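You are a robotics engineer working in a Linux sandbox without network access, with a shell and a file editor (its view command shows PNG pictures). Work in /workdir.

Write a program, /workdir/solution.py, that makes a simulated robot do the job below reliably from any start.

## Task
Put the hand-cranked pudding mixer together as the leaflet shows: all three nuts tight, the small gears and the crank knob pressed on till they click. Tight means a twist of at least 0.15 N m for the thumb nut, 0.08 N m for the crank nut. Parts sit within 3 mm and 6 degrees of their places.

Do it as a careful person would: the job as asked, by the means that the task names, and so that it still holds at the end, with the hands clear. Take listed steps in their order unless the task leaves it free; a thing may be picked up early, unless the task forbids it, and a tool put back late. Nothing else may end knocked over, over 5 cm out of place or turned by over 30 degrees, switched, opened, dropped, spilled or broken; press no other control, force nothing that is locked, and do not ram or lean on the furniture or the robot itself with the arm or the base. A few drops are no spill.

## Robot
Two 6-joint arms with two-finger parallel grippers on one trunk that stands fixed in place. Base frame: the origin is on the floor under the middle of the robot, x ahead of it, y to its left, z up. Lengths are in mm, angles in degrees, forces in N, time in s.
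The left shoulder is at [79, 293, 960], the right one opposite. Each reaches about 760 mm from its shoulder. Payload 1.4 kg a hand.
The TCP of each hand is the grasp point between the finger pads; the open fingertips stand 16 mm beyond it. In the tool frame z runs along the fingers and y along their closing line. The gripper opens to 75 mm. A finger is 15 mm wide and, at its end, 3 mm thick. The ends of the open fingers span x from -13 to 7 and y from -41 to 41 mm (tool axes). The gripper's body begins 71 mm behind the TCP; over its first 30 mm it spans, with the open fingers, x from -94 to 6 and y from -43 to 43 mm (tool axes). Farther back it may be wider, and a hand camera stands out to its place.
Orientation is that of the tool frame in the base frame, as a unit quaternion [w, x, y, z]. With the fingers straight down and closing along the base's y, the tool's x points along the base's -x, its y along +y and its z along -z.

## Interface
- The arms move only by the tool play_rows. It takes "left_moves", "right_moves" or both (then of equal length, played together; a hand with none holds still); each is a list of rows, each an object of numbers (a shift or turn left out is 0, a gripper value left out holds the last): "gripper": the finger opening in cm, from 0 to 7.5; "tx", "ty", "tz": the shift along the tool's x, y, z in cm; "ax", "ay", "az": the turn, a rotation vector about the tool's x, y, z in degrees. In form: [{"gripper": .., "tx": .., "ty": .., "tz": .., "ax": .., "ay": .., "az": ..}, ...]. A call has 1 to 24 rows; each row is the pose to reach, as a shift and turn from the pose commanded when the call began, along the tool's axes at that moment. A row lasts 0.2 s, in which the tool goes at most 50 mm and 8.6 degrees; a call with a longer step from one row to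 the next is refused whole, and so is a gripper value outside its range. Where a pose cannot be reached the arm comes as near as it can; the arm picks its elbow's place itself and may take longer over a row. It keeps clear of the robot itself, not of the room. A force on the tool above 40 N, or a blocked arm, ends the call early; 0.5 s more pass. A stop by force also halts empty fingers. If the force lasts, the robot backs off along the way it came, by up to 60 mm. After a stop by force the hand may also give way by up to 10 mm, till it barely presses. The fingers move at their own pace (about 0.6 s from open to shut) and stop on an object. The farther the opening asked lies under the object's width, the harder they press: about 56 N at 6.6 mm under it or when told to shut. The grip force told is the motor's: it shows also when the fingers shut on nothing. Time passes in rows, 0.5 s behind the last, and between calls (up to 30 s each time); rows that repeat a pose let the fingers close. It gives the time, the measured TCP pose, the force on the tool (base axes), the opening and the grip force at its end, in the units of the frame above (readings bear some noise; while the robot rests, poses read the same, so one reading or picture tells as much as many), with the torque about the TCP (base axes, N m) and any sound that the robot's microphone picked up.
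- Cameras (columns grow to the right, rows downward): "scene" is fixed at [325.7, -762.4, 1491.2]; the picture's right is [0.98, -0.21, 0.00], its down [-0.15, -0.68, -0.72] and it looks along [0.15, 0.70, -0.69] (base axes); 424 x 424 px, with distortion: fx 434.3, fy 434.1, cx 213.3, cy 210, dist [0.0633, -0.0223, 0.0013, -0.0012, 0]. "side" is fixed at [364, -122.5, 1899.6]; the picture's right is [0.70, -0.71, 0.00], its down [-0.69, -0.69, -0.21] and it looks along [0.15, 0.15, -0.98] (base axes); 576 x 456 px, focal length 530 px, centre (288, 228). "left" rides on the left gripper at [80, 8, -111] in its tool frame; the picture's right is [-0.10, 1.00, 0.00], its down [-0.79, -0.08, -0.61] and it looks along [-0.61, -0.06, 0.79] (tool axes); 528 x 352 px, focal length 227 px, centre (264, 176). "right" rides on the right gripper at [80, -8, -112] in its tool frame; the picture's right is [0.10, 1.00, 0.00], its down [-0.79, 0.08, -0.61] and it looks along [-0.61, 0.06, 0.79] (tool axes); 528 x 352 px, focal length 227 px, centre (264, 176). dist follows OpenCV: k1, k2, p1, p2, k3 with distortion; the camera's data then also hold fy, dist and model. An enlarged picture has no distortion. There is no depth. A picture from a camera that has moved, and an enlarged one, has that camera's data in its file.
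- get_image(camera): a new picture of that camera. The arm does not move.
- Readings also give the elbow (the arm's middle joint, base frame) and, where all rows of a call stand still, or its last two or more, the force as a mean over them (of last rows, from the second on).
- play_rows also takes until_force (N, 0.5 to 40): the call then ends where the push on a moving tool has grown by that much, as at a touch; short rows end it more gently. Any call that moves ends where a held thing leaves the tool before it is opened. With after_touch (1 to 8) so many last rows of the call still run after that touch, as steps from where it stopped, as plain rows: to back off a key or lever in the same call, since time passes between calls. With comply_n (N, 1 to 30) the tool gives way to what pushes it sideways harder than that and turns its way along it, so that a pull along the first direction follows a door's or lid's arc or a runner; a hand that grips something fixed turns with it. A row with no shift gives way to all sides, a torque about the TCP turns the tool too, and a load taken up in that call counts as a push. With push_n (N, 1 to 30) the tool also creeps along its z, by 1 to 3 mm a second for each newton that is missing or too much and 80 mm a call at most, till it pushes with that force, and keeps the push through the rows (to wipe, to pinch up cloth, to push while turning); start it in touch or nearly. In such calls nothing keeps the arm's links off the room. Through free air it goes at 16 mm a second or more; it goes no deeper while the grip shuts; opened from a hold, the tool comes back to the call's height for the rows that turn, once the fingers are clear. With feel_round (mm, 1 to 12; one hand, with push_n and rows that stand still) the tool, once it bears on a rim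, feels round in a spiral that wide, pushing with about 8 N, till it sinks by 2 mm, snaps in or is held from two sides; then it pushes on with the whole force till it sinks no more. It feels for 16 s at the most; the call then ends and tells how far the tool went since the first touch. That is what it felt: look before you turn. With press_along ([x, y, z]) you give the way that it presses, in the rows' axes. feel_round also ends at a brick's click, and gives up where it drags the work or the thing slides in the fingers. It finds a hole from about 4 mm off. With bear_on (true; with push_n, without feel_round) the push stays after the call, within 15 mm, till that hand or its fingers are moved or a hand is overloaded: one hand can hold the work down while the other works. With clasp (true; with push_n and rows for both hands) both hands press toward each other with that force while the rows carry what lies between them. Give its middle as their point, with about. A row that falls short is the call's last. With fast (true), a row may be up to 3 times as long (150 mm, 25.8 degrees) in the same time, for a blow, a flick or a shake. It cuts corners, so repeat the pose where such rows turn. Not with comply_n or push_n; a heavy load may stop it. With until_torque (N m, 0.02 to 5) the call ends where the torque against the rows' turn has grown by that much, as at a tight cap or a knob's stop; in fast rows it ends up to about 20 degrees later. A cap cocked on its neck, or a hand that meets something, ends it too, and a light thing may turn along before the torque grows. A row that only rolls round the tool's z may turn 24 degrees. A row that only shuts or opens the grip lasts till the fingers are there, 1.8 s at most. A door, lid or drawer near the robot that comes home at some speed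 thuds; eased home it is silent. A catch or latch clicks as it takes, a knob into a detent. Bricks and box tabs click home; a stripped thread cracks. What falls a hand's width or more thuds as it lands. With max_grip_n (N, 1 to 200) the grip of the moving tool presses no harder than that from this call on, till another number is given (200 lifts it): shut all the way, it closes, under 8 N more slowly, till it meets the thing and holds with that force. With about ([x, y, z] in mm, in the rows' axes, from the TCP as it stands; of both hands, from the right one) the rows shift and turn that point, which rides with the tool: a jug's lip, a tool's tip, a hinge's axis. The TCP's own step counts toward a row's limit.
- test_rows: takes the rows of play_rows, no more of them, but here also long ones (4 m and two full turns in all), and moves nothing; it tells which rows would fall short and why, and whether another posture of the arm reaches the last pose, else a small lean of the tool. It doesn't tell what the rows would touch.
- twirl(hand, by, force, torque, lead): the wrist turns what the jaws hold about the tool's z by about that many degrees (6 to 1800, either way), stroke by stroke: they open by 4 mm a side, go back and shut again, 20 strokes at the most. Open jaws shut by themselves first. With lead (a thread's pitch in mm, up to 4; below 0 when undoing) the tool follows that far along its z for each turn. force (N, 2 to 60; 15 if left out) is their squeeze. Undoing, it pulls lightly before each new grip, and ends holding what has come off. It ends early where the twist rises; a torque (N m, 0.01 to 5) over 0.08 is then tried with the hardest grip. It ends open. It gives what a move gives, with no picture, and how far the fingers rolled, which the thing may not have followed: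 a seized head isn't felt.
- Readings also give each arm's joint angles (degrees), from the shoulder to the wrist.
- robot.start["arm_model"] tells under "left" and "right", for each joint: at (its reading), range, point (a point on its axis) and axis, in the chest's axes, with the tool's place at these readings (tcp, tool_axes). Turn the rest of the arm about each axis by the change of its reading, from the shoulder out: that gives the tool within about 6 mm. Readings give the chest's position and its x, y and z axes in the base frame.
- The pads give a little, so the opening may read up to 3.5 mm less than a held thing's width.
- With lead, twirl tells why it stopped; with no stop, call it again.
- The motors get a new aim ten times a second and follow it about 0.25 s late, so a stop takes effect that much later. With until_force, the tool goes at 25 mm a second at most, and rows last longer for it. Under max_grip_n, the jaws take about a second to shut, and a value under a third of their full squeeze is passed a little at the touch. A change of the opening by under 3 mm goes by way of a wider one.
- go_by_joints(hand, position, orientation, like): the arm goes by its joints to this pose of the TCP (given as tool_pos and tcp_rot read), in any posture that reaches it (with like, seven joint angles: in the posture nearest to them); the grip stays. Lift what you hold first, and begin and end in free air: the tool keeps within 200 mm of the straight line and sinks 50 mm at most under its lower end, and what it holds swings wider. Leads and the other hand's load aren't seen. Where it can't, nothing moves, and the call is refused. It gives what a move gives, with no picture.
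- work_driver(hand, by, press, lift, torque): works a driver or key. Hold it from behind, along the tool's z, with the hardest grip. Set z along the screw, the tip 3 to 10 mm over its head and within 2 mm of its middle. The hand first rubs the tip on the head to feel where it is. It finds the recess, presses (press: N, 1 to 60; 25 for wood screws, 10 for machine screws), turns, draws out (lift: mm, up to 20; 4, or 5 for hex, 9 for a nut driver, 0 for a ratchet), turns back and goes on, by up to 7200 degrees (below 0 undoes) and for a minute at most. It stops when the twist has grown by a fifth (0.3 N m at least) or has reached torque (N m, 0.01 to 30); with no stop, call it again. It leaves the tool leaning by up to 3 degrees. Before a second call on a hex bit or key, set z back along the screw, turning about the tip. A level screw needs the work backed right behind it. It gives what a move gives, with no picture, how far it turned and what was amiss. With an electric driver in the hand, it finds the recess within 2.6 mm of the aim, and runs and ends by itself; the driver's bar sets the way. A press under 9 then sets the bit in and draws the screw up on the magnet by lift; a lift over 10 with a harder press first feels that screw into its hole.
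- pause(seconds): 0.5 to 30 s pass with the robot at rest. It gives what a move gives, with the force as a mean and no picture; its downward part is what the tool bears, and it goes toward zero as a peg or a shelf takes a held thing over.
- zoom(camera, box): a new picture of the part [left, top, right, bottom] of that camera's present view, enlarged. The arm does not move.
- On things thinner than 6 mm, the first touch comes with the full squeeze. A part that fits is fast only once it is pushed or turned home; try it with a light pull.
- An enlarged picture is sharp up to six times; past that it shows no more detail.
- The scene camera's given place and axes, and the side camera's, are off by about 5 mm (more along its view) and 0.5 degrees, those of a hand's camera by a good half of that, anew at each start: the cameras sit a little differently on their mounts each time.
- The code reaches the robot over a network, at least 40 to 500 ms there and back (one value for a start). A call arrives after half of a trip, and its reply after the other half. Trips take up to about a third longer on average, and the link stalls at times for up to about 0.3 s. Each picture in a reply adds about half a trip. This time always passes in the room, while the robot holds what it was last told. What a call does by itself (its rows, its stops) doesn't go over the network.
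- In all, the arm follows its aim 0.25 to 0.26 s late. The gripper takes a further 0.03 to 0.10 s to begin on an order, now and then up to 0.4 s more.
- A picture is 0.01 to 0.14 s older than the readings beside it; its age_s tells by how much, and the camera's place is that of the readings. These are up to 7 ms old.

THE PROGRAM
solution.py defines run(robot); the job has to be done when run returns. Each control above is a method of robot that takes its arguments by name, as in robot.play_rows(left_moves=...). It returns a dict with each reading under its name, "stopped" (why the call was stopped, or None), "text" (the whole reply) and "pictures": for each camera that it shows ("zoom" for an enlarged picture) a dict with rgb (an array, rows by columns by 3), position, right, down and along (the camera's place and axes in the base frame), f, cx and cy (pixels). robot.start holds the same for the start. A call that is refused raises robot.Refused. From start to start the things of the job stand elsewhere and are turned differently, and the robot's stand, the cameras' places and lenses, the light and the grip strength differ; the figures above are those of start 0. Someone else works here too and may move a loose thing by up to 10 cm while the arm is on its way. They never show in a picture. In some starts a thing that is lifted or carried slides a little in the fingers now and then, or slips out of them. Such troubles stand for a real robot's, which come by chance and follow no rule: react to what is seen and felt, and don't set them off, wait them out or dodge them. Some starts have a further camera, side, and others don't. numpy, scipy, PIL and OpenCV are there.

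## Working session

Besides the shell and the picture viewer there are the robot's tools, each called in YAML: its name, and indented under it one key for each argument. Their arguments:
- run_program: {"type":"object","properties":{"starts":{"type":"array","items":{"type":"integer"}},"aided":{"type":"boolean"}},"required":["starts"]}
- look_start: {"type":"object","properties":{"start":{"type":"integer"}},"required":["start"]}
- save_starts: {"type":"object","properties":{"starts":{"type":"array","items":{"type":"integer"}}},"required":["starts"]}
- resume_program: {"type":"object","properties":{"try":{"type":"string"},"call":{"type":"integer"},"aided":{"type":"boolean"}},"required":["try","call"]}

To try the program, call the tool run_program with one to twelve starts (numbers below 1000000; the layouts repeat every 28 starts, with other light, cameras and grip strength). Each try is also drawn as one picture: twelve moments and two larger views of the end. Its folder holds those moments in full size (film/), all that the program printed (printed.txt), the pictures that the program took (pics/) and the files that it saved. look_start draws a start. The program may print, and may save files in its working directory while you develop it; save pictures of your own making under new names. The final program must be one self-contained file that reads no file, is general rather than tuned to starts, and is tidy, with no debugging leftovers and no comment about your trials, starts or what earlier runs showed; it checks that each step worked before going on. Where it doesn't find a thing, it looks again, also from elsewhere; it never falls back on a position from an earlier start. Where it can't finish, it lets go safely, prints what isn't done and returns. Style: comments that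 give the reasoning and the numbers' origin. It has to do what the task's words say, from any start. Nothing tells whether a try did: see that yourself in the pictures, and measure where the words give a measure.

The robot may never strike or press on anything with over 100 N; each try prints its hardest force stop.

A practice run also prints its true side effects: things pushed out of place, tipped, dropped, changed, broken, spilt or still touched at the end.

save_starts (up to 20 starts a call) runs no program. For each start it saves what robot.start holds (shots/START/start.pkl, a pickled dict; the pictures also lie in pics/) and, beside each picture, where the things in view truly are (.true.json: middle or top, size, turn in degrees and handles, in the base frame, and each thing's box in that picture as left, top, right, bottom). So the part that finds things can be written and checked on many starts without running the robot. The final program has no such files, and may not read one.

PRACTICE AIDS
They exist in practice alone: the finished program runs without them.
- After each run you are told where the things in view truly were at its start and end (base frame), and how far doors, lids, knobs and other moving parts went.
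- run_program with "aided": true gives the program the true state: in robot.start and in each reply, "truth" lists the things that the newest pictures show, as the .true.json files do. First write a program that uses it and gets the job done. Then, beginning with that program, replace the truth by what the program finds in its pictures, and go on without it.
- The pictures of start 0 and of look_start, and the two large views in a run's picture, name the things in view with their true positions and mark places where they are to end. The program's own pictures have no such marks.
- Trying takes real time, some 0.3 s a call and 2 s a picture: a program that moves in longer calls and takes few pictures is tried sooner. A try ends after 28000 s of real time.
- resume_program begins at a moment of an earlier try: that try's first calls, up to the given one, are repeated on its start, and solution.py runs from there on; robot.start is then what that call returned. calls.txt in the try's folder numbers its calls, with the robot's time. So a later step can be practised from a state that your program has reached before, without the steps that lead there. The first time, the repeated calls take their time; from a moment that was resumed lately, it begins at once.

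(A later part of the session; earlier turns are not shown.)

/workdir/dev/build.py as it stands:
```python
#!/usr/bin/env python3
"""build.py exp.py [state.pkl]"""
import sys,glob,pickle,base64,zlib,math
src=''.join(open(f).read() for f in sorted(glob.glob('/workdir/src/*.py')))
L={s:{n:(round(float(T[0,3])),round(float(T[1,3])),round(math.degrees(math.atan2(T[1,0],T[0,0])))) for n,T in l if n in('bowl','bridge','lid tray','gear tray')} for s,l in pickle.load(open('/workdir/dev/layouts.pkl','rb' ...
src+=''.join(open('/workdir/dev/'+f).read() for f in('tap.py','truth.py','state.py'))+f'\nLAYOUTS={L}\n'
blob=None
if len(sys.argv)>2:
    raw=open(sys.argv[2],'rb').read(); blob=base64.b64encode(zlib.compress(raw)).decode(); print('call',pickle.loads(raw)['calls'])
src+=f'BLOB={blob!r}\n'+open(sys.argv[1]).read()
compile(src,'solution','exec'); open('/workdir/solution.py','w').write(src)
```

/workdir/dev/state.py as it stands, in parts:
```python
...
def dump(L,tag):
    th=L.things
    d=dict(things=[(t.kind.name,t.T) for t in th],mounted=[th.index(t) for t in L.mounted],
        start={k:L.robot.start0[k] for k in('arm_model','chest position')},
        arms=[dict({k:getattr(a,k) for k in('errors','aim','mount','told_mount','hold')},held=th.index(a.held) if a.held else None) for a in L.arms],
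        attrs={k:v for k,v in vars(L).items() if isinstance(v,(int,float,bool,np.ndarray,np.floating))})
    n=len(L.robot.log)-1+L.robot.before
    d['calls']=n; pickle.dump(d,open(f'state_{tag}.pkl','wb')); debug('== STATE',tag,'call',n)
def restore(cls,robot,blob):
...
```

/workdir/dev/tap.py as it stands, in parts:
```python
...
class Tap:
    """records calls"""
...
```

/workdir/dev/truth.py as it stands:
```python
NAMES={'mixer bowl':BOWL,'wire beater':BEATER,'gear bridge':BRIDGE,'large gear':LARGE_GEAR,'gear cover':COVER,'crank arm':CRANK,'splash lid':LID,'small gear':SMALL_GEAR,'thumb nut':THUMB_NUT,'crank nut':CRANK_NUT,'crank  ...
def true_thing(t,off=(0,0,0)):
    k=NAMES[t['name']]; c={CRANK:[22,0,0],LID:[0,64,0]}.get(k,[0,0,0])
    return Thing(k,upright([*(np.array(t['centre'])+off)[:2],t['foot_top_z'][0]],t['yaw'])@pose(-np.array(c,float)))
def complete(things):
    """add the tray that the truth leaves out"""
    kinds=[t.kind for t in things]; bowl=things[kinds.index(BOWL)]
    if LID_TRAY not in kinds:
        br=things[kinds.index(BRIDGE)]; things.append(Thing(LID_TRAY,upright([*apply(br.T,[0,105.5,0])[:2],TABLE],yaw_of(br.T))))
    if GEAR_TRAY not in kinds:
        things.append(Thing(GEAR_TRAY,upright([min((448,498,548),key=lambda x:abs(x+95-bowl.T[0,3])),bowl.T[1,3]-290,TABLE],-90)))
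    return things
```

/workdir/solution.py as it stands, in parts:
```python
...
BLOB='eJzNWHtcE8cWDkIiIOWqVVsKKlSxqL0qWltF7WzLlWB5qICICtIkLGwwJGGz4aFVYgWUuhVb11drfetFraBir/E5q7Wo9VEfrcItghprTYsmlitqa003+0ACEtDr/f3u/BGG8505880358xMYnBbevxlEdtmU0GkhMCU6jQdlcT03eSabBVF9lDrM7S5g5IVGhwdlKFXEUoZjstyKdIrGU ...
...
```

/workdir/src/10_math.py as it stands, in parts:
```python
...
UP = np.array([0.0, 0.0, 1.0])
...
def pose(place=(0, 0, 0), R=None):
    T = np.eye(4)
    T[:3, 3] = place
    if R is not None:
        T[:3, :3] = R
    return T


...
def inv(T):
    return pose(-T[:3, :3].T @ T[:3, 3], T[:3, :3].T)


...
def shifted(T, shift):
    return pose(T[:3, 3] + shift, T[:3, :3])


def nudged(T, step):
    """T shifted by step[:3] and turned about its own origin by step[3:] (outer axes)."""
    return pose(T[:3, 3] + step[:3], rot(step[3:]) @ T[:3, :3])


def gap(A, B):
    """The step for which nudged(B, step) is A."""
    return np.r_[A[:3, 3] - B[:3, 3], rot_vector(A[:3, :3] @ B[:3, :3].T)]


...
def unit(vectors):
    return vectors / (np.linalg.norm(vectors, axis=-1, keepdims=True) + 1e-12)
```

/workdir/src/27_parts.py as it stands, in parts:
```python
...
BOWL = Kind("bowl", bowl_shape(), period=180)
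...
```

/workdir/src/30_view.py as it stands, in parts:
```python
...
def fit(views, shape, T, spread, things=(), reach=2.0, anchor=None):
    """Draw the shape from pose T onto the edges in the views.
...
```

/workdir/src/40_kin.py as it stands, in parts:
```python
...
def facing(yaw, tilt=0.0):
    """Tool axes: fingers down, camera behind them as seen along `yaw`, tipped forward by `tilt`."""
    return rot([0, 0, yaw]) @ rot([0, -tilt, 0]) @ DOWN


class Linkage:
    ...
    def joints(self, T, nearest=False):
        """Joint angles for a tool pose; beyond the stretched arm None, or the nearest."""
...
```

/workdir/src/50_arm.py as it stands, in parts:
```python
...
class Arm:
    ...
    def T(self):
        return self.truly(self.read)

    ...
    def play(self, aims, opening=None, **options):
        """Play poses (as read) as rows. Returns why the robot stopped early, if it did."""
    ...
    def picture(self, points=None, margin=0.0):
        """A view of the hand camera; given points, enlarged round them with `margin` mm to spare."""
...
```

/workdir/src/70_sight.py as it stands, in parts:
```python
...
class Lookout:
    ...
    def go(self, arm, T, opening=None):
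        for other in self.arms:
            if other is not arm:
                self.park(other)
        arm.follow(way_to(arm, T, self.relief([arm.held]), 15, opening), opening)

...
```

```bash
cd /workdir; python3 -c "
import pickle,numpy as np
np.set_printoptions(suppress=True,linewidth=200,precision=2,floatmode='fixed',sign=' ')
o=pickle.load(open('runs/013_start5/out.pkl','rb')); t0=0
for i,(tag,t,qa,qr,F,g) in enumerate(o):
    if 'arrive' in tag: q0=qa; print(q0)
    if i<77 or not tag.startswith('j') or tag.startswith('j1'): print(tag.ljust(14),f'{t-t0:4.1f}',qr-qa,g[:3])
    t0=t
"
```

```text
[25.71 62.43 36.64 34.80 90.56 -0.15]
far arrive     77.5 [ 0.13  0.01 -0.25 -0.16 -0.56  0.34] [ 1.18  0.64  2.03]
pause           1.1 [ 0.13  0.01 -0.25 -0.16 -0.56  0.34] [ 1.18  0.64  2.03]
pause           1.1 [ 0.13  0.03 -0.30 -0.14 -0.56  0.34] [ 1.18  0.74  2.03]
pause           1.1 [ 0.13  0.03 -0.30 -0.14 -0.56  0.34] [ 1.18  0.74  2.03]
pause           1.2 [ 0.13  0.03 -0.30 -0.14 -0.56  0.34] [ 1.18  0.74  2.03]
null1           0.8 [ 0.13  0.09 -0.40 -0.09 -0.56  0.34] [ 1.28  0.74  2.03]
null1           0.8 [ 0.13  0.09 -0.40 -0.09 -0.56  0.34] [ 1.28  0.74  2.03]
null1           0.9 [ 0.13  0.09 -0.40 -0.09 -0.56  0.34] [ 1.28  0.74  2.03]
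null1           0.8 [ 0.13  0.09 -0.40 -0.09 -0.56  0.34] [ 1.28  0.74  2.03]
null1           0.9 [ 0.13  0.08 -0.37 -0.12 -0.56  0.34] [ 1.28  0.74  1.93]
null6           1.8 [ 0.13  0.08 -0.37 -0.12 -0.56  0.34] [ 1.28  0.74  1.93]
null6           1.8 [ 0.13  0.08 -0.33 -0.15 -0.56  0.34] [ 1.28  0.74  1.83]
null6           1.9 [ 0.14  0.10 -0.38 -0.13 -0.57  0.35] [ 1.28  0.84  1.83]
j0 0.1          0.8 [ 0.04  0.10 -0.38 -0.13 -0.57  0.35] [ 1.77 -0.18  1.83]
j0 0.2          0.8 [-0.03  0.03  0.03 -0.12 -0.33  0.26] [ 0.77 -0.89 -0.27]
j0 0.3          0.9 [ 0.06 -0.09  0.58 -0.42 -0.55  0.36] [ 0.06 -0.71 -1.97]
j0 0.4          0.8 [ 0.03  0.10  0.23 -0.14 -0.53  0.31] [ 0.16 -1.02 -2.27]
j0 0.5          0.8 [ 0.01  0.01 -0.26  0.02 -0.50  0.23] [ 1.16 -0.74  1.63]
j0 0.6          0.9 [-0.03 -0.12  0.61 -0.36 -0.24  0.06] [-0.03 -1.15 -1.97]
j0 0.5          0.8 [ 0.02  0.09  0.31 -0.04 -0.22  0.18] [-0.74 -0.64 -3.07]
j0 0.4          0.8 [ 0.01 -0.07  0.90 -0.46 -0.13  0.10] [-0.94 -0.72 -4.27]
j0 0.3          0.9 [-0.02 -0.09  0.23 -0.40 -0.08  0.06] [ 0.86 -0.01  0.43]
j0 0.2          0.8 [-0.00  0.61 -1.54  0.68 -0.13 -0.04] [ 1.77  0.41  2.13]
j0 0.1          0.9 [ 0.05  0.27 -0.13  0.27 -0.15  0.10] [-0.83 -0.18 -2.77]
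j0 0            0.8 [ 0.15  0.03  0.46 -0.21 -0.27  0.03] [-1.12  0.54 -3.07]
j1 0.1          0.8 [ 0.06 -0.15  0.77 -0.28 -0.19 -0.00] [-1.24 -0.42 -2.97]
j1 0.2          1.0 [ 0.10 -0.58  1.72 -0.79 -0.19  0.03] [-2.15 -0.37 -3.47]
j1 0.3          0.8 [ 0.08 -0.71  2.03 -1.07 -0.18  0.02] [-1.95 -0.53 -3.48]
j1 0.4          0.8 [ 0.11 -0.02 -0.12  0.18 -0.22  0.03] [-0.46  0.42  0.62]
j1 0.5          0.9 [ 0.16  0.10 -0.40  0.47 -0.32  0.05] [-0.87  0.66  0.51]
j1 0.6          0.8 [ 0.08 -0.45  1.20 -0.55 -0.29  0.12] [-1.37 -0.49 -1.99]
j1 0.5          0.9 [ 0.08 -0.22  0.89 -0.36 -0.29  0.12] [-1.27 -0.44 -2.79]
j1 0.4          0.8 [ 0.13 -0.05 -0.11 -0.05 -0.27  0.00] [ 0.24  0.82  1.42]
j1 0.3          0.8 [ 0.07  0.08 -0.61  0.42 -0.27  0.06] [ 0.35  0.17  2.32]
j1 0.2          0.9 [ 0.07 -0.16  0.85 -0.56 -0.26  0.10] [-0.55 -0.17 -2.67]
j1 0.1          0.8 [ 0.12 -0.06  0.61 -0.47 -0.31  0.10] [-0.44  0.38 -2.37]
j1 0            0.8 [ 0.10 -0.04  0.34 -0.40 -0.23  0.09] [ 0.08  0.64 -0.97]
j2 0.1          0.9 [ 0.10 -0.03  0.21 -0.37 -0.23  0.09] [ 0.36  0.78 -0.18]
j2 0.2          0.8 [ 0.08  0.02  0.46 -0.13 -0.33  0.08] [-0.96 -0.39 -3.09]
j2 0.3          0.9 [ 0.08 -0.07  0.65 -0.32 -0.33  0.08] [-0.78 -0.35 -2.90]
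j2 0.4          0.8 [ 0.07  0.18  0.24 -0.11 -0.31  0.11] [-0.50 -0.22 -3.32]
j2 0.5          0.9 [ 0.08 -0.02 -0.18  0.14 -0.25  0.12] [-0.01  0.32  1.17]
j2 0.6          0.8 [ 0.09 -0.15 -0.00 -0.12 -0.28  0.11] [ 0.37  0.56  1.95]
j2 0.5          0.8 [ 0.09 -0.15  0.10 -0.12 -0.28  0.11] [ 0.09  0.42  1.27]
j2 0.4          0.9 [ 0.10  0.10 -0.39  0.08 -0.25 -0.02] [ 0.60  0.68  1.38]
j2 0.3          0.8 [ 0.12  0.03  0.38 -0.07 -0.18  0.06] [-1.28  0.35 -2.80]
j2 0.2          0.8 [ 0.10 -0.06  0.68 -0.27 -0.19  0.03] [-1.26  0.01 -3.29]
j2 0.1          0.9 [ 0.17 -0.11 -0.07 -0.26 -0.32  0.09] [ 0.66  1.48  2.32]
j2 0            0.8 [ 0.08  0.34 -1.17  0.65 -0.20 -0.04] [ 0.78  0.74  2.73]
j3 0.1          0.9 [ 0.08  0.23 -0.85  0.34 -0.20 -0.04] [ 0.99  0.79  2.48]
j3 0.2          0.8 [ 0.15  0.04  0.52 -0.04 -0.32  0.06] [-1.70  0.04 -3.87]
j3 0.3          0.9 [ 0.08 -0.06  0.61 -0.30 -0.18  0.02] [-0.89 -0.01 -2.72]
j3 0.4          0.8 [ 0.08 -0.06  0.58 -0.37 -0.18  0.02] [-0.57  0.14 -2.37]
j3 0.5          0.8 [ 0.14  0.01  0.04 -0.11 -0.24  0.05] [-0.16  0.89 -0.13]
j3 0.6          0.9 [ 0.16 -0.13  0.71 -0.47 -0.33  0.07] [-0.85  0.65 -2.28]
j3 0.5          0.8 [ 0.09  0.17 -0.43  0.20 -0.21  0.02] [ 0.24  0.59  0.57]
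j3 0.4          0.8 [ 0.10 -0.12  0.17 -0.16 -0.23 -0.01] [-0.07  0.44  0.53]
j3 0.3          0.9 [ 0.04  0.23 -0.25  0.43 -0.28  0.08] [-0.69 -0.71 -1.82]
j3 0.2          0.8 [ 0.02 -0.03 -0.00  0.16 -0.23  0.06] [-0.30 -0.56 -0.07]
j3 0.1          0.9 [ 0.10  0.42 -1.24  0.79 -0.32  0.07] [ 0.49  0.49  1.88]
j3 0            0.9 [ 0.09  0.11  0.25  0.09 -0.36  0.08] [-1.12 -0.46 -3.17]
z-8 pace10 n0   0.8 [ 0.09 -0.06  0.60  0.03 -0.33  0.09] [-1.82 -0.76 -3.47]
z0 pace10 n0    0.9 [ 0.07 -0.33  0.68 -0.65 -0.26  0.04] [ 0.38  0.24  0.53]
z-8 pace2 n0    1.4 [ 0.08 -0.31  1.11 -0.25 -0.33  0.08] [-2.22 -1.06 -3.67]
z0 pace2 n0     1.4 [ 0.11 -0.35  0.67 -0.78 -0.34  0.14] [ 0.68  0.74  1.13]
z-8 pace0.5 n0  3.9 [ 0.09 -0.40  1.41 -0.58 -0.25  0.12] [-2.12 -0.66 -3.87]
z0 pace0.5 n0   3.8 [ 0.14 -0.42  0.71 -0.91 -0.23  0.07] [ 0.78  1.44  1.93]
z-8 pace2 n4    2.2 [ 0.07 -0.07  0.72 -0.10 -0.32  0.07] [-1.72 -0.96 -3.97]
z0 pace2 n4     2.3 [ 0.07 -0.28  0.45 -0.61 -0.27  0.01] [ 0.88  0.44  1.53]
z-8 pace10 n0   0.8 [ 0.03 -0.10  0.41  0.02 -0.23  0.07] [-1.02 -0.86 -1.77]
z0 pace10 n0    0.8 [ 0.11 -0.21  0.31 -0.56 -0.34  0.14] [ 0.88  0.84  1.53]
z-8 pace2 n0    1.5 [ 0.07 -0.10  0.55 -0.02 -0.24  0.11] [-1.52 -0.56 -2.67]
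z0 pace2 n0     1.4 [ 0.10 -0.31  1.17 -0.93 -0.34  0.04] [-0.22  0.14 -2.37]
z-8 pace0.5 n0  3.9 [ 0.10 -0.20  0.65 -0.12 -0.29  0.12] [-1.52 -0.26 -1.97]
z0 pace0.5 n0   3.8 [ 0.09 -0.25  0.47 -0.57 -0.31  0.14] [ 0.58  0.54  0.93]
z-8 pace2 n4    2.2 [ 0.02 -0.13  0.48 -0.03 -0.22  0.06] [-1.02 -0.96 -1.87]
z0 pace2 n4     2.3 [ 0.08 -0.05  0.06 -0.35 -0.25  0.03] [ 0.88  0.64  1.03]
[28.88 44.60 65.15 69.59 91.15 -2.27]
near arrive     2.6 [-0.07  0.28  0.10 -0.16 -0.31  0.12] [ 0.46 -1.24 -2.43]
pause           1.2 [-0.07  0.28  0.10 -0.16 -0.31  0.12] [ 0.46 -1.24 -2.43]
pause           1.1 [-0.10  0.22  0.18 -0.21 -0.20  0.09] [ 0.36 -1.24 -2.33]
pause           1.1 [-0.10  0.22  0.18 -0.21 -0.20  0.09] [ 0.36 -1.24 -2.33]
pause           1.2 [-0.10  0.22  0.18 -0.21 -0.20  0.09] [ 0.36 -1.24 -2.33]
null1           0.8 [-0.10  0.22  0.18 -0.21 -0.20  0.09] [ 0.36 -1.24 -2.33]
null1           0.8 [-0.10  0.22  0.18 -0.21 -0.20  0.09] [ 0.36 -1.24 -2.33]
null1           0.9 [-0.10  0.20  0.20 -0.20 -0.20  0.09] [ 0.26 -1.24 -2.23]
null1           0.8 [-0.10  0.20  0.20 -0.20 -0.20  0.09] [ 0.26 -1.24 -2.23]
null1           0.8 [-0.10  0.20  0.20 -0.20 -0.20  0.09] [ 0.26 -1.24 -2.23]
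null6           1.9 [-0.10  0.19  0.18 -0.18 -0.20  0.09] [ 0.26 -1.24 -2.13]
null6           1.8 [-0.09  0.21  0.16 -0.17 -0.20  0.10] [ 0.26 -1.14 -2.13]
null6           1.8 [-0.08  0.07  0.37 -0.36 -0.23  0.11] [ 0.26 -1.14 -2.13]
j1 0.1          0.8 [ 0.12  0.09 -0.04 -0.01  0.02  0.06] [-0.42  0.93 -0.44]
j1 0.2          0.9 [ 0.13  0.00 -0.03 -0.04  0.02  0.07] [-0.29  1.09  0.05]
j1 0.3          0.8 [ 0.13 -0.10 -0.03 -0.04  0.02  0.07] [-0.17  1.16  0.73]
j1 0.4          0.8 [ 0.11 -0.20  0.14 -0.20  0.02  0.05] [-0.04  1.03  0.72]
j1 0.5          0.9 [ 0.08  0.00 -0.07 -0.04 -0.04  0.02] [ 0.18  0.70  0.21]
j1 0.6          0.8 [ 0.12 -0.07  0.11 -0.13 -0.01  0.06] [-0.29  0.87 -0.00]
j1 0.5          0.9 [ 0.13  0.04  0.05 -0.08 -0.01  0.07] [-0.42  0.90 -0.49]
j1 0.4          0.8 [ 0.14  0.11  0.09 -0.10 -0.01  0.07] [-0.64  0.83 -1.18]
j1 0.3          0.8 [ 0.10  0.24 -0.09  0.06 -0.01  0.03] [-0.47  0.56 -1.27]
j1 0.2          0.9 [ 0.02  0.34 -0.27  0.12 -0.03  0.06] [ 0.21  0.19 -1.25]
j1 0.1          0.8 [ 0.07  0.38 -0.22  0.01 -0.06  0.01] [ 0.18  0.53 -1.84]
j1 0            0.8 [ 0.11  0.42 -0.56  0.31 -0.09  0.05] [ 0.36  0.86 -0.63]
z-8 pace10 n0   0.8 [ 0.05 -0.17  0.06  0.14 -0.00  0.10] [-0.74  0.06  1.07]
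z0 pace10 n0    0.8 [-0.04  0.13  0.09 -0.07  0.02  0.01] [-0.14 -0.34 -1.23]
z-8 pace2 n0    1.5 [-0.02 -0.09 -0.11  0.34  0.02  0.03] [-0.64 -0.44  1.27]
z0 pace2 n0     1.4 [ 0.00  0.05  0.33 -0.36 -0.00  0.05] [-0.14 -0.04 -1.83]
z-8 pace0.5 n0  3.8 [ 0.05 -0.10  0.18  0.08 -0.09  0.10] [-1.04 -0.34  0.07]
z0 pace0.5 n0   3.9 [ 0.05  0.10  0.19 -0.16  0.02 -0.01] [-0.54  0.16 -1.53]
z-8 pace2 n4    2.2 [ 0.04 -0.10  0.11  0.15 -0.09  0.08] [-0.94 -0.44  0.37]
z0 pace2 n4     2.2 [ 0.01  0.15  0.09 -0.21 -0.00  0.06] [ 0.16  0.26 -1.53]
z-8 pace10 n0   0.9 [ 0.06 -0.09  0.13  0.13 -0.09  0.11] [-1.04 -0.24  0.27]
z0 pace10 n0    0.8 [-0.10  0.22 -0.03 -0.16 -0.00  0.09] [ 0.76 -0.34 -1.53]
z-8 pace2 n0    1.5 [ 0.00 -0.04 -0.13  0.33 -0.09  0.05] [-0.54 -0.54  0.97]
z0 pace2 n0     1.4 [ 0.06  0.27 -0.34  0.01 -0.14  0.11] [ 0.96  0.66 -0.63]
z-8 pace0.5 n0  3.8 [ 0.11 -0.07 -0.01  0.24 -0.09  0.04] [-1.04  0.06  0.67]
z0 pace0.5 n0   3.9 [-0.03  0.18  0.27 -0.31  0.02  0.02] [-0.14 -0.24 -2.43]
z-8 pace2 n4    2.2 [ 0.13 -0.06  0.23 -0.01 -0.09  0.07] [-1.24  0.16 -0.43]
z0 pace2 n4     2.2 [ 0.03  0.16  0.10 -0.23 -0.00 -0.04] [ 0.16  0.26 -1.63]
```

```bash
cd /workdir; cat > dev/e2.py <<'E'
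def run(robot):
    robot=Tap(robot); L=restore(Handler,robot,BLOB); log=[]
    B=L.bowl.T[:3,3]
    for name,arm,T in(('far',L.arms[1],pose(B+[-10,-20,135],facing(45,45))),('near',L.arms[0],pose(B+[-40,20,135],facing(0,10)))):
        K=arm.linkage
        def note(tag,pic=True):
            e=np.zeros(6)
            if pic:
                v=arm.picture(); f=fit([v],BOWL.shape,L.bowl.T,[5,5,5,1,1,1],reach=4); P=v.T@inv(arm.mount); e=gap(L.bowl.T@inv(f.T)@P,P)
            log.append((name,tag,K.joints(arm.aim),np.array(arm.reply[arm.name+'_joint angles']),gap(arm.read,arm.aim),e))
        L.go(arm,T); base=arm.aim; out=unit((base[:3,3]-K.base)*[1,1,0]); side=np.cross(UP,out); log.append(out)
        for pat,via,spin in(('A',8*UP,0),('B',8*UP+3*side,0),('D',8*UP+3*side+3*out,1.5)):
            for rep in range(6):
                A=nudged(base,np.r_[via,0,0,spin]); arm.play([A,A,base]); note(pat)
                if rep>2:
                    for z in(-4,-8): arm.play([shifted(base,z*UP)]); note(pat+str(z),z==-8)
    pickle.dump(log,open('out.pkl','wb'))
E
python3 dev/build.py dev/e2.py runs/012_start5/state_cal.pkl
```

```text
call 53
```

resume_program:
  try: "012_start5"
  call: 53

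```text
start 5: the program crashed; ended at 74 s after 3 calls; force stops 0; side effects: none; picture: runs/014_start5/film.png
truly, at the start (base frame, mm): mixer bowl middle [540.0, 208.0, 776.0], turned -90.0 degrees; wire beater middle [625.0, -167.0, 772.0], turned 39.0 degrees; wire beater middle [537.0, -288.0, 772.0], turned -15.0 degrees; gear bridge middle [312.0, 511.0, 751.0], turned -90.0 degrees; large gear middle [386.0, 232.0, 737.0], turned 88.0 degrees; gear cover middle [448.0, -51.0, 735.0], turned -90.0 degrees; crank arm middle [446.0, -261.0, 731.0], turned 159.0 degrees; splash lid middle [409.0, 542.0, 738.0], turned -90.0 degrees; splash lid middle [507.0, 542.0, 738.0], turned -90.0 degrees; small gear middle [383.0, -58.0, 732.0], turned 97.0 degrees; small gear middle [400.0, 105.0, 728.0], turned 94.0 degrees; thumb nut middle [360.0, -204.0, 731.0], turned -86.0 degrees; thumb nut middle [300.0, 173.0, 727.0], turned 173.0 degrees; crank knob middle [400.0, 288.0, 738.0], turned 33.0 degrees; grey lid tray middle [417.0, 510.0, 726.0], turned -90.0 degrees; grey gear tray middle [448.0, -96.0, 732.0], turned -90.0 degrees
truly, at the end (base frame, mm): mixer bowl middle [540.0, 208.0, 776.0], turned -90.0 degrees; wire beater middle [625.0, -167.0, 772.0], turned 39.0 degrees; wire beater middle [537.0, -288.0, 772.0], turned -15.0 degrees; gear bridge middle [312.0, 511.0, 751.0], turned -90.0 degrees; large gear middle [386.0, 232.0, 737.0], turned 88.0 degrees; gear cover middle [448.0, -51.0, 735.0], turned -90.0 degrees; crank arm middle [446.0, -261.0, 731.0], turned 159.0 degrees; splash lid middle [409.0, 542.0, 738.0], turned -90.0 degrees; splash lid middle [507.0, 542.0, 738.0], turned -90.0 degrees; small gear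 middle [383.0, -58.0, 732.0], turned 97.0 degrees; small gear middle [400.0, 105.0, 728.0], turned 94.0 degrees; thumb nut middle [360.0, -204.0, 731.0], turned -86.0 degrees; thumb nut middle [300.0, 173.0, 727.0], turned 173.0 degrees; crank nut middle [551.0, 402.0, 730.0], turned 166.0 degrees; crank knob middle [400.0, 288.0, 738.0], turned 33.0 degrees; grey gear tray middle [448.0, -96.0, 732.0], turned -90.0 degrees
Traceback (most recent call last):
  File "solution.py", line 1608, in run
    L.go(arm,T); base=arm.aim; out=unit((base[:3,3]-K.base)*[1,1,0]); side=np.cross(UP,out); log.append(out)
    ~~~~^^^^^^^
  File "solution.py", line 1293, in go
    arm.follow(way_to(arm, T, self.relief([arm.held]), 15, opening), opening)
               ~~~~~~^^^^^^^^^^^^^^^^^^^^^^^^^^^^^^^^^^^^^^^^^^^^^^
  File "solution.py", line 1137, in way_to
    raise Trouble(f"the {arm.name} arm has no clear way to {T[:3, 3].round()}")
<run_path>.Trouble: the right arm has no clear way to [529. 188. 855.]
```

```bash
cd /workdir; sed -i 's/B+\[-10,-20,135\]/B+[-30,-50,140]/' dev/e2.py; python3 dev/build.py dev/e2.py runs/012_start5/state_cal.pkl
```

```text
call 53
```

resume_program:
  try: "012_start5"
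  call: 53

```text
start 5: the program ran to its end; ended at 176 s after 133 calls; force stops 0; side effects: none; picture: runs/015_start5/film.png
truly, at the start (base frame, mm): mixer bowl middle [540.0, 208.0, 776.0], turned -90.0 degrees; wire beater middle [625.0, -167.0, 772.0], turned 39.0 degrees; wire beater middle [537.0, -288.0, 772.0], turned -15.0 degrees; gear bridge middle [312.0, 511.0, 751.0], turned -90.0 degrees; large gear middle [386.0, 232.0, 737.0], turned 88.0 degrees; gear cover middle [448.0, -51.0, 735.0], turned -90.0 degrees; crank arm middle [446.0, -261.0, 731.0], turned 159.0 degrees; splash lid middle [409.0, 542.0, 738.0], turned -90.0 degrees; splash lid middle [507.0, 542.0, 738.0], turned -90.0 degrees; small gear middle [383.0, -58.0, 732.0], turned 97.0 degrees; small gear middle [400.0, 105.0, 728.0], turned 94.0 degrees; thumb nut middle [360.0, -204.0, 731.0], turned -86.0 degrees; thumb nut middle [300.0, 173.0, 727.0], turned 173.0 degrees; crank knob middle [400.0, 288.0, 738.0], turned 33.0 degrees; grey lid tray middle [417.0, 510.0, 726.0], turned -90.0 degrees; grey gear tray middle [448.0, -96.0, 732.0], turned -90.0 degrees
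truly, at the end (base frame, mm): mixer bowl middle [540.0, 208.0, 776.0], turned -90.0 degrees; wire beater middle [625.0, -167.0, 772.0], turned 39.0 degrees; wire beater middle [537.0, -288.0, 772.0], turned -15.0 degrees; gear bridge middle [312.0, 511.0, 751.0], turned -90.0 degrees; large gear middle [386.0, 232.0, 737.0], turned 88.0 degrees; gear cover middle [448.0, -51.0, 735.0], turned -90.0 degrees; crank arm middle [446.0, -261.0, 731.0], turned 159.0 degrees; splash lid middle [409.0, 542.0, 738.0], turned -90.0 degrees; splash lid middle [507.0, 542.0, 738.0], turned -90.0 degrees; small gear middle [383.0, -58.0, 732.0], turned 97.0 degrees; small gear middle [400.0, 105.0, 728.0], turned 94.0 degrees; thumb nut middle [360.0, -204.0, 731.0], turned -86.0 degrees; thumb nut middle [300.0, 173.0, 727.0], turned 173.0 degrees; crank nut middle [551.0, 402.0, 730.0], turned 166.0 degrees; crank knob middle [400.0, 288.0, 738.0], turned 33.0 degrees; mixer leaflet middle [785.0, 308.0, 853.0], turned -83.0 degrees
```

```bash
cd /workdir; python3 -c "
import pickle,numpy as np
np.set_printoptions(suppress=True,linewidth=200,precision=1,floatmode='fixed',sign=' ')
o=pickle.load(open('runs/015_start5/out.pkl','rb'))
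for x in o:
    if len(x)==3: R=np.array([x,np.cross([0,0,1],x),[0,0,1]]); continue
    name,tag,qa,j,g,e=x
    q=np.array([j[0]*(-1 if name=='near' else 1),j[1],j[3],j[4]])
    print(name,tag.ljust(4),(q-qa[:4])*10,'read',R@g[:3],'hidden',R@e[:3] if e.any() else '')
"
```

```text
far A    [ 0.3  1.4 -0.5  4.0] read [-1.6 -0.4 -3.1] hidden [-0.1 -0.8 -0.6]
far A    [ 0.3  1.4  1.5  3.0] read [-1.5 -0.6 -3.1] hidden [-0.2 -0.5 -0.5]
far A    [ 0.3 -0.6  5.5  1.0] read [-2.3 -0.3 -3.4] hidden [-0.1 -0.8 -0.8]
far A    [-0.7 -1.6  2.5  4.0] read [-1.8 -1.2 -0.5] hidden [-0.1  0.2 -0.3]
far A-4  [ 0.3 -3.2  4.3  2.7] read [-2.2 -0.9 -0.1] hidden 
far A-8  [ 0.3 -2.9  2.4  5.2] read [-2.0 -0.4  0.1] hidden [-0.1 -0.5  0.2]
far A    [ 0.3 -0.6  4.5  2.0] read [-2.1 -0.1 -2.7] hidden [-0.1 -0.9 -0.6]
far A-4  [ 0.3 -1.2 -1.7  5.7] read [-0.9 -0.3  1.6] hidden 
far A-8  [ 0.3 -2.9  2.4  3.2] read [-1.4 -0.3  0.2] hidden [-0.2 -0.6  0.1]
far A    [ 0.3  0.4  2.5  3.0] read [-1.9 -0.7 -2.4] hidden [-0.1 -0.3 -0.4]
far A-4  [ 0.3 -1.2 -2.7  5.7] read [-0.7 -0.1  1.5] hidden 
far A-8  [ 0.3  0.1 -2.6  5.2] read [-0.7 -0.0  0.9] hidden [ 0.2 -0.7  0.7]
far B    [ 0.3  1.4  1.5  2.0] read [-1.3  0.0 -3.1] hidden [-0.1  1.3 -0.2]
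far B    [ 1.3  1.4 -0.5  3.0] read [-0.8  0.2 -1.6] hidden [-0.0  1.1 -0.2]
far B    [ 1.3  1.4 -2.5  4.0] read [-0.5  0.4 -1.2] hidden [-0.1  1.5  0.0]
far B    [ 1.3  2.4 -5.5  5.0] read [ 0.2  0.3  0.1] hidden [ 0.1  1.5  0.2]
far B-4  [ 1.3  1.8 -4.7  6.7] read [-0.6  0.3 -0.5] hidden 
far B-8  [ 1.3  3.1 -8.6  8.2] read [ 0.4  0.6  0.9] hidden [ 0.1  1.2  0.6]
far B    [ 1.3  1.4 -0.5  4.0] read [-1.2  0.8 -1.8] hidden [-0.1  0.9 -0.3]
far B-4  [ 1.3 -0.2 -2.7  4.7] read [-0.7  0.9  0.9] hidden 
far B-8  [ 1.3  0.1 -1.6  5.2] read [-1.0  1.1 -0.2] hidden [ 0.0  0.7  0.4]
far B    [ 1.3  0.4  4.5  1.0] read [-1.9  1.0 -3.2] hidden [-0.0  0.7 -0.4]
far B-4  [ 1.3 -1.2  0.3  2.7] read [-1.1  0.8 -0.1] hidden 
far B-8  [ 1.3 -0.9 -2.6  4.2] read [-0.6  0.9  0.8] hidden [ 0.1  0.9  0.5]
far D    [ 1.3  0.4  6.5 -4.0] read [-1.2  1.9 -4.1] hidden [-0.1  0.7 -1.1]
far D    [ 1.3  2.4  1.5  2.0] read [-1.9  1.5 -4.6] hidden [-0.1  1.1 -1.2]
far D    [ 2.3  2.4  0.5  5.0] read [-2.2  1.5 -4.8] hidden [-0.1  1.1 -0.6]
far D    [ 1.3  6.4 -5.5  8.0] read [-1.4  1.8 -5.1] hidden [-0.3  1.0 -1.2]
far D-4  [ 1.3  5.8 -6.7  8.7] read [-1.1  0.9 -3.1] hidden 
far D-8  [ 0.3  4.1 -7.6  8.2] read [-0.8  0.9 -1.9] hidden [ 0.1  1.8 -0.1]
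far D    [ 3.3  0.4  5.5  1.0] read [-2.4  2.4 -4.2] hidden [-0.1 -0.8 -1.1]
far D-4  [ 3.3 -0.2  0.3  2.7] read [-1.0  2.4 -0.3] hidden 
far D-8  [ 2.3 -1.9 -0.6  3.2] read [-0.6  1.9  1.2] hidden [ 0.1 -0.3  0.4]
far D    [ 0.3  3.4  1.5  1.0] read [-1.7  1.4 -5.6] hidden [-0.1  1.9 -1.0]
far D-4  [ 0.3  3.8 -5.7  4.7] read [-0.3  1.2 -1.3] hidden 
far D-8  [ 0.3  2.1 -3.6  4.2] read [-0.2  1.6 -0.3] hidden [ 0.1  1.5  0.2]
near A    [-1.0 -0.4 -3.9  3.9] read [-0.2 -1.0  1.9] hidden [ 0.6 -1.7 -0.3]
near A    [-1.0 -2.4  3.1  0.9] read [-1.9 -0.6  0.8] hidden [ 0.4 -2.0 -0.6]
near A    [-0.0 -1.4 -1.9  1.9] read [-0.2 -0.7  2.2] hidden [ 0.7 -1.9  0.1]
near A    [-1.0 -1.4 -0.9  0.9] read [-0.5 -0.9  1.1] hidden [ 0.6 -1.5 -0.1]
near A-4  [-1.0 -0.7 -3.4  2.6] read [ 0.4 -0.7  1.7] hidden 
near A-8  [-1.0 -1.0 -1.7  2.2] read [-0.6 -0.9  1.5] hidden [ 0.8 -1.5 -0.2]
near A    [-1.0 -1.4  4.1 -1.1] read [-1.7 -1.1 -0.2] hidden [ 0.5 -1.3 -0.5]
near A-4  [-1.0 -1.7  0.6  1.6] read [-0.4 -1.0  1.1] hidden 
near A-8  [-1.0 -2.0  0.3  2.2] read [-0.5 -0.9  2.2] hidden [ 0.3 -1.4 -0.4]
near A    [-0.0 -1.4  2.1 -0.1] read [-1.3 -0.5  0.2] hidden [ 0.6 -1.7 -0.4]
near A-4  [-0.0 -2.7  1.6  0.6] read [-0.8  0.0  1.3] hidden 
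near A-8  [-1.0 -2.0  0.3  1.2] read [-0.9 -1.1  1.6] hidden [ 0.7 -0.9 -0.1]
near B    [-0.0 -2.4  5.1 -1.1] read [-2.2 -0.2 -0.4] hidden [ 0.5 -0.1 -0.7]
near B    [-1.0 -3.4  2.1 -0.1] read [-1.2 -0.9  1.8] hidden [ 0.8  0.6 -0.2]
near B    [-1.0 -3.4  1.1  0.9] read [-1.0 -0.9  2.1] hidden [ 0.8  0.5 -0.3]
near B    [-0.0 -3.4  0.1  1.9] read [-1.3 -0.6  1.8] hidden [ 0.9  0.5 -0.1]
near B-4  [-0.0 -2.7  1.6  1.6] read [-1.1 -0.4  1.6] hidden 
near B-8  [-0.0 -3.0  0.3  2.2] read [-0.9 -0.5  2.0] hidden [ 0.6  0.3 -0.1]
near B    [-0.0 -1.4  1.1  0.9] read [-1.7 -0.2  0.2] hidden [ 0.7  0.2 -0.3]
near B-4  [-0.0 -2.7 -0.4  2.6] read [-0.4 -0.1  2.2] hidden 
near B-8  [-0.0 -2.0 -2.7  4.2] read [-0.8 -0.2  2.8] hidden [ 0.8  0.1 -0.2]
near B    [-0.0 -1.4  0.1  0.9] read [-0.5  0.0  1.0] hidden [ 0.6 -0.1 -0.2]
near B-4  [-0.0 -3.7  0.6  2.6] read [-0.8 -0.2  2.2] hidden 
near B-8  [-0.0 -3.0  1.3  1.2] read [-1.3 -0.6  1.0] hidden [ 0.6  0.2  0.1]
near D    [-0.0  2.6 -4.9  4.9] read [ 0.1 -0.3  0.8] hidden [ 0.5 -0.2 -0.3]
near D    [-0.0  1.6 -1.9  1.9] read [-0.6 -0.7  0.0] hidden [ 0.5  0.4 -1.0]
near D    [ 1.0  2.6 -4.9  4.9] read [-0.5 -0.2  0.6] hidden [ 0.7  0.7 -0.8]
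near D    [ 1.0  2.6 -2.9  4.9] read [-1.6  0.1 -0.4] hidden [ 0.4  0.4 -1.2]
near D-4  [-0.0  0.3 -3.4  5.6] read [-0.8 -0.2  1.0] hidden 
near D-8  [ 1.0 -1.0 -3.7  6.2] read [-0.8 -0.0  2.8] hidden [ 0.6  0.2 -0.2]
near D    [-0.0  0.6  0.1  1.9] read [-1.3 -0.6 -0.3] hidden [ 0.3  0.7 -1.0]
near D-4  [-0.0 -0.7 -1.4  2.6] read [-0.6 -0.4  1.1] hidden 
near D-8  [-0.0 -2.0 -2.7  3.2] read [-0.1 -0.5  2.5] hidden [ 0.5  0.6  0.1]
near D    [ 1.0 -1.4  2.1  1.9] read [-2.0 -0.0  0.3] hidden [ 0.5  0.4 -1.2]
near D-4  [-0.0 -2.7  1.6  1.6] read [-1.1 -0.3  1.1] hidden 
near D-8  [-0.0 -1.0 -3.7  6.2] read [-0.7 -0.3  2.7] hidden [ 0.5  0.5  0.1]
```

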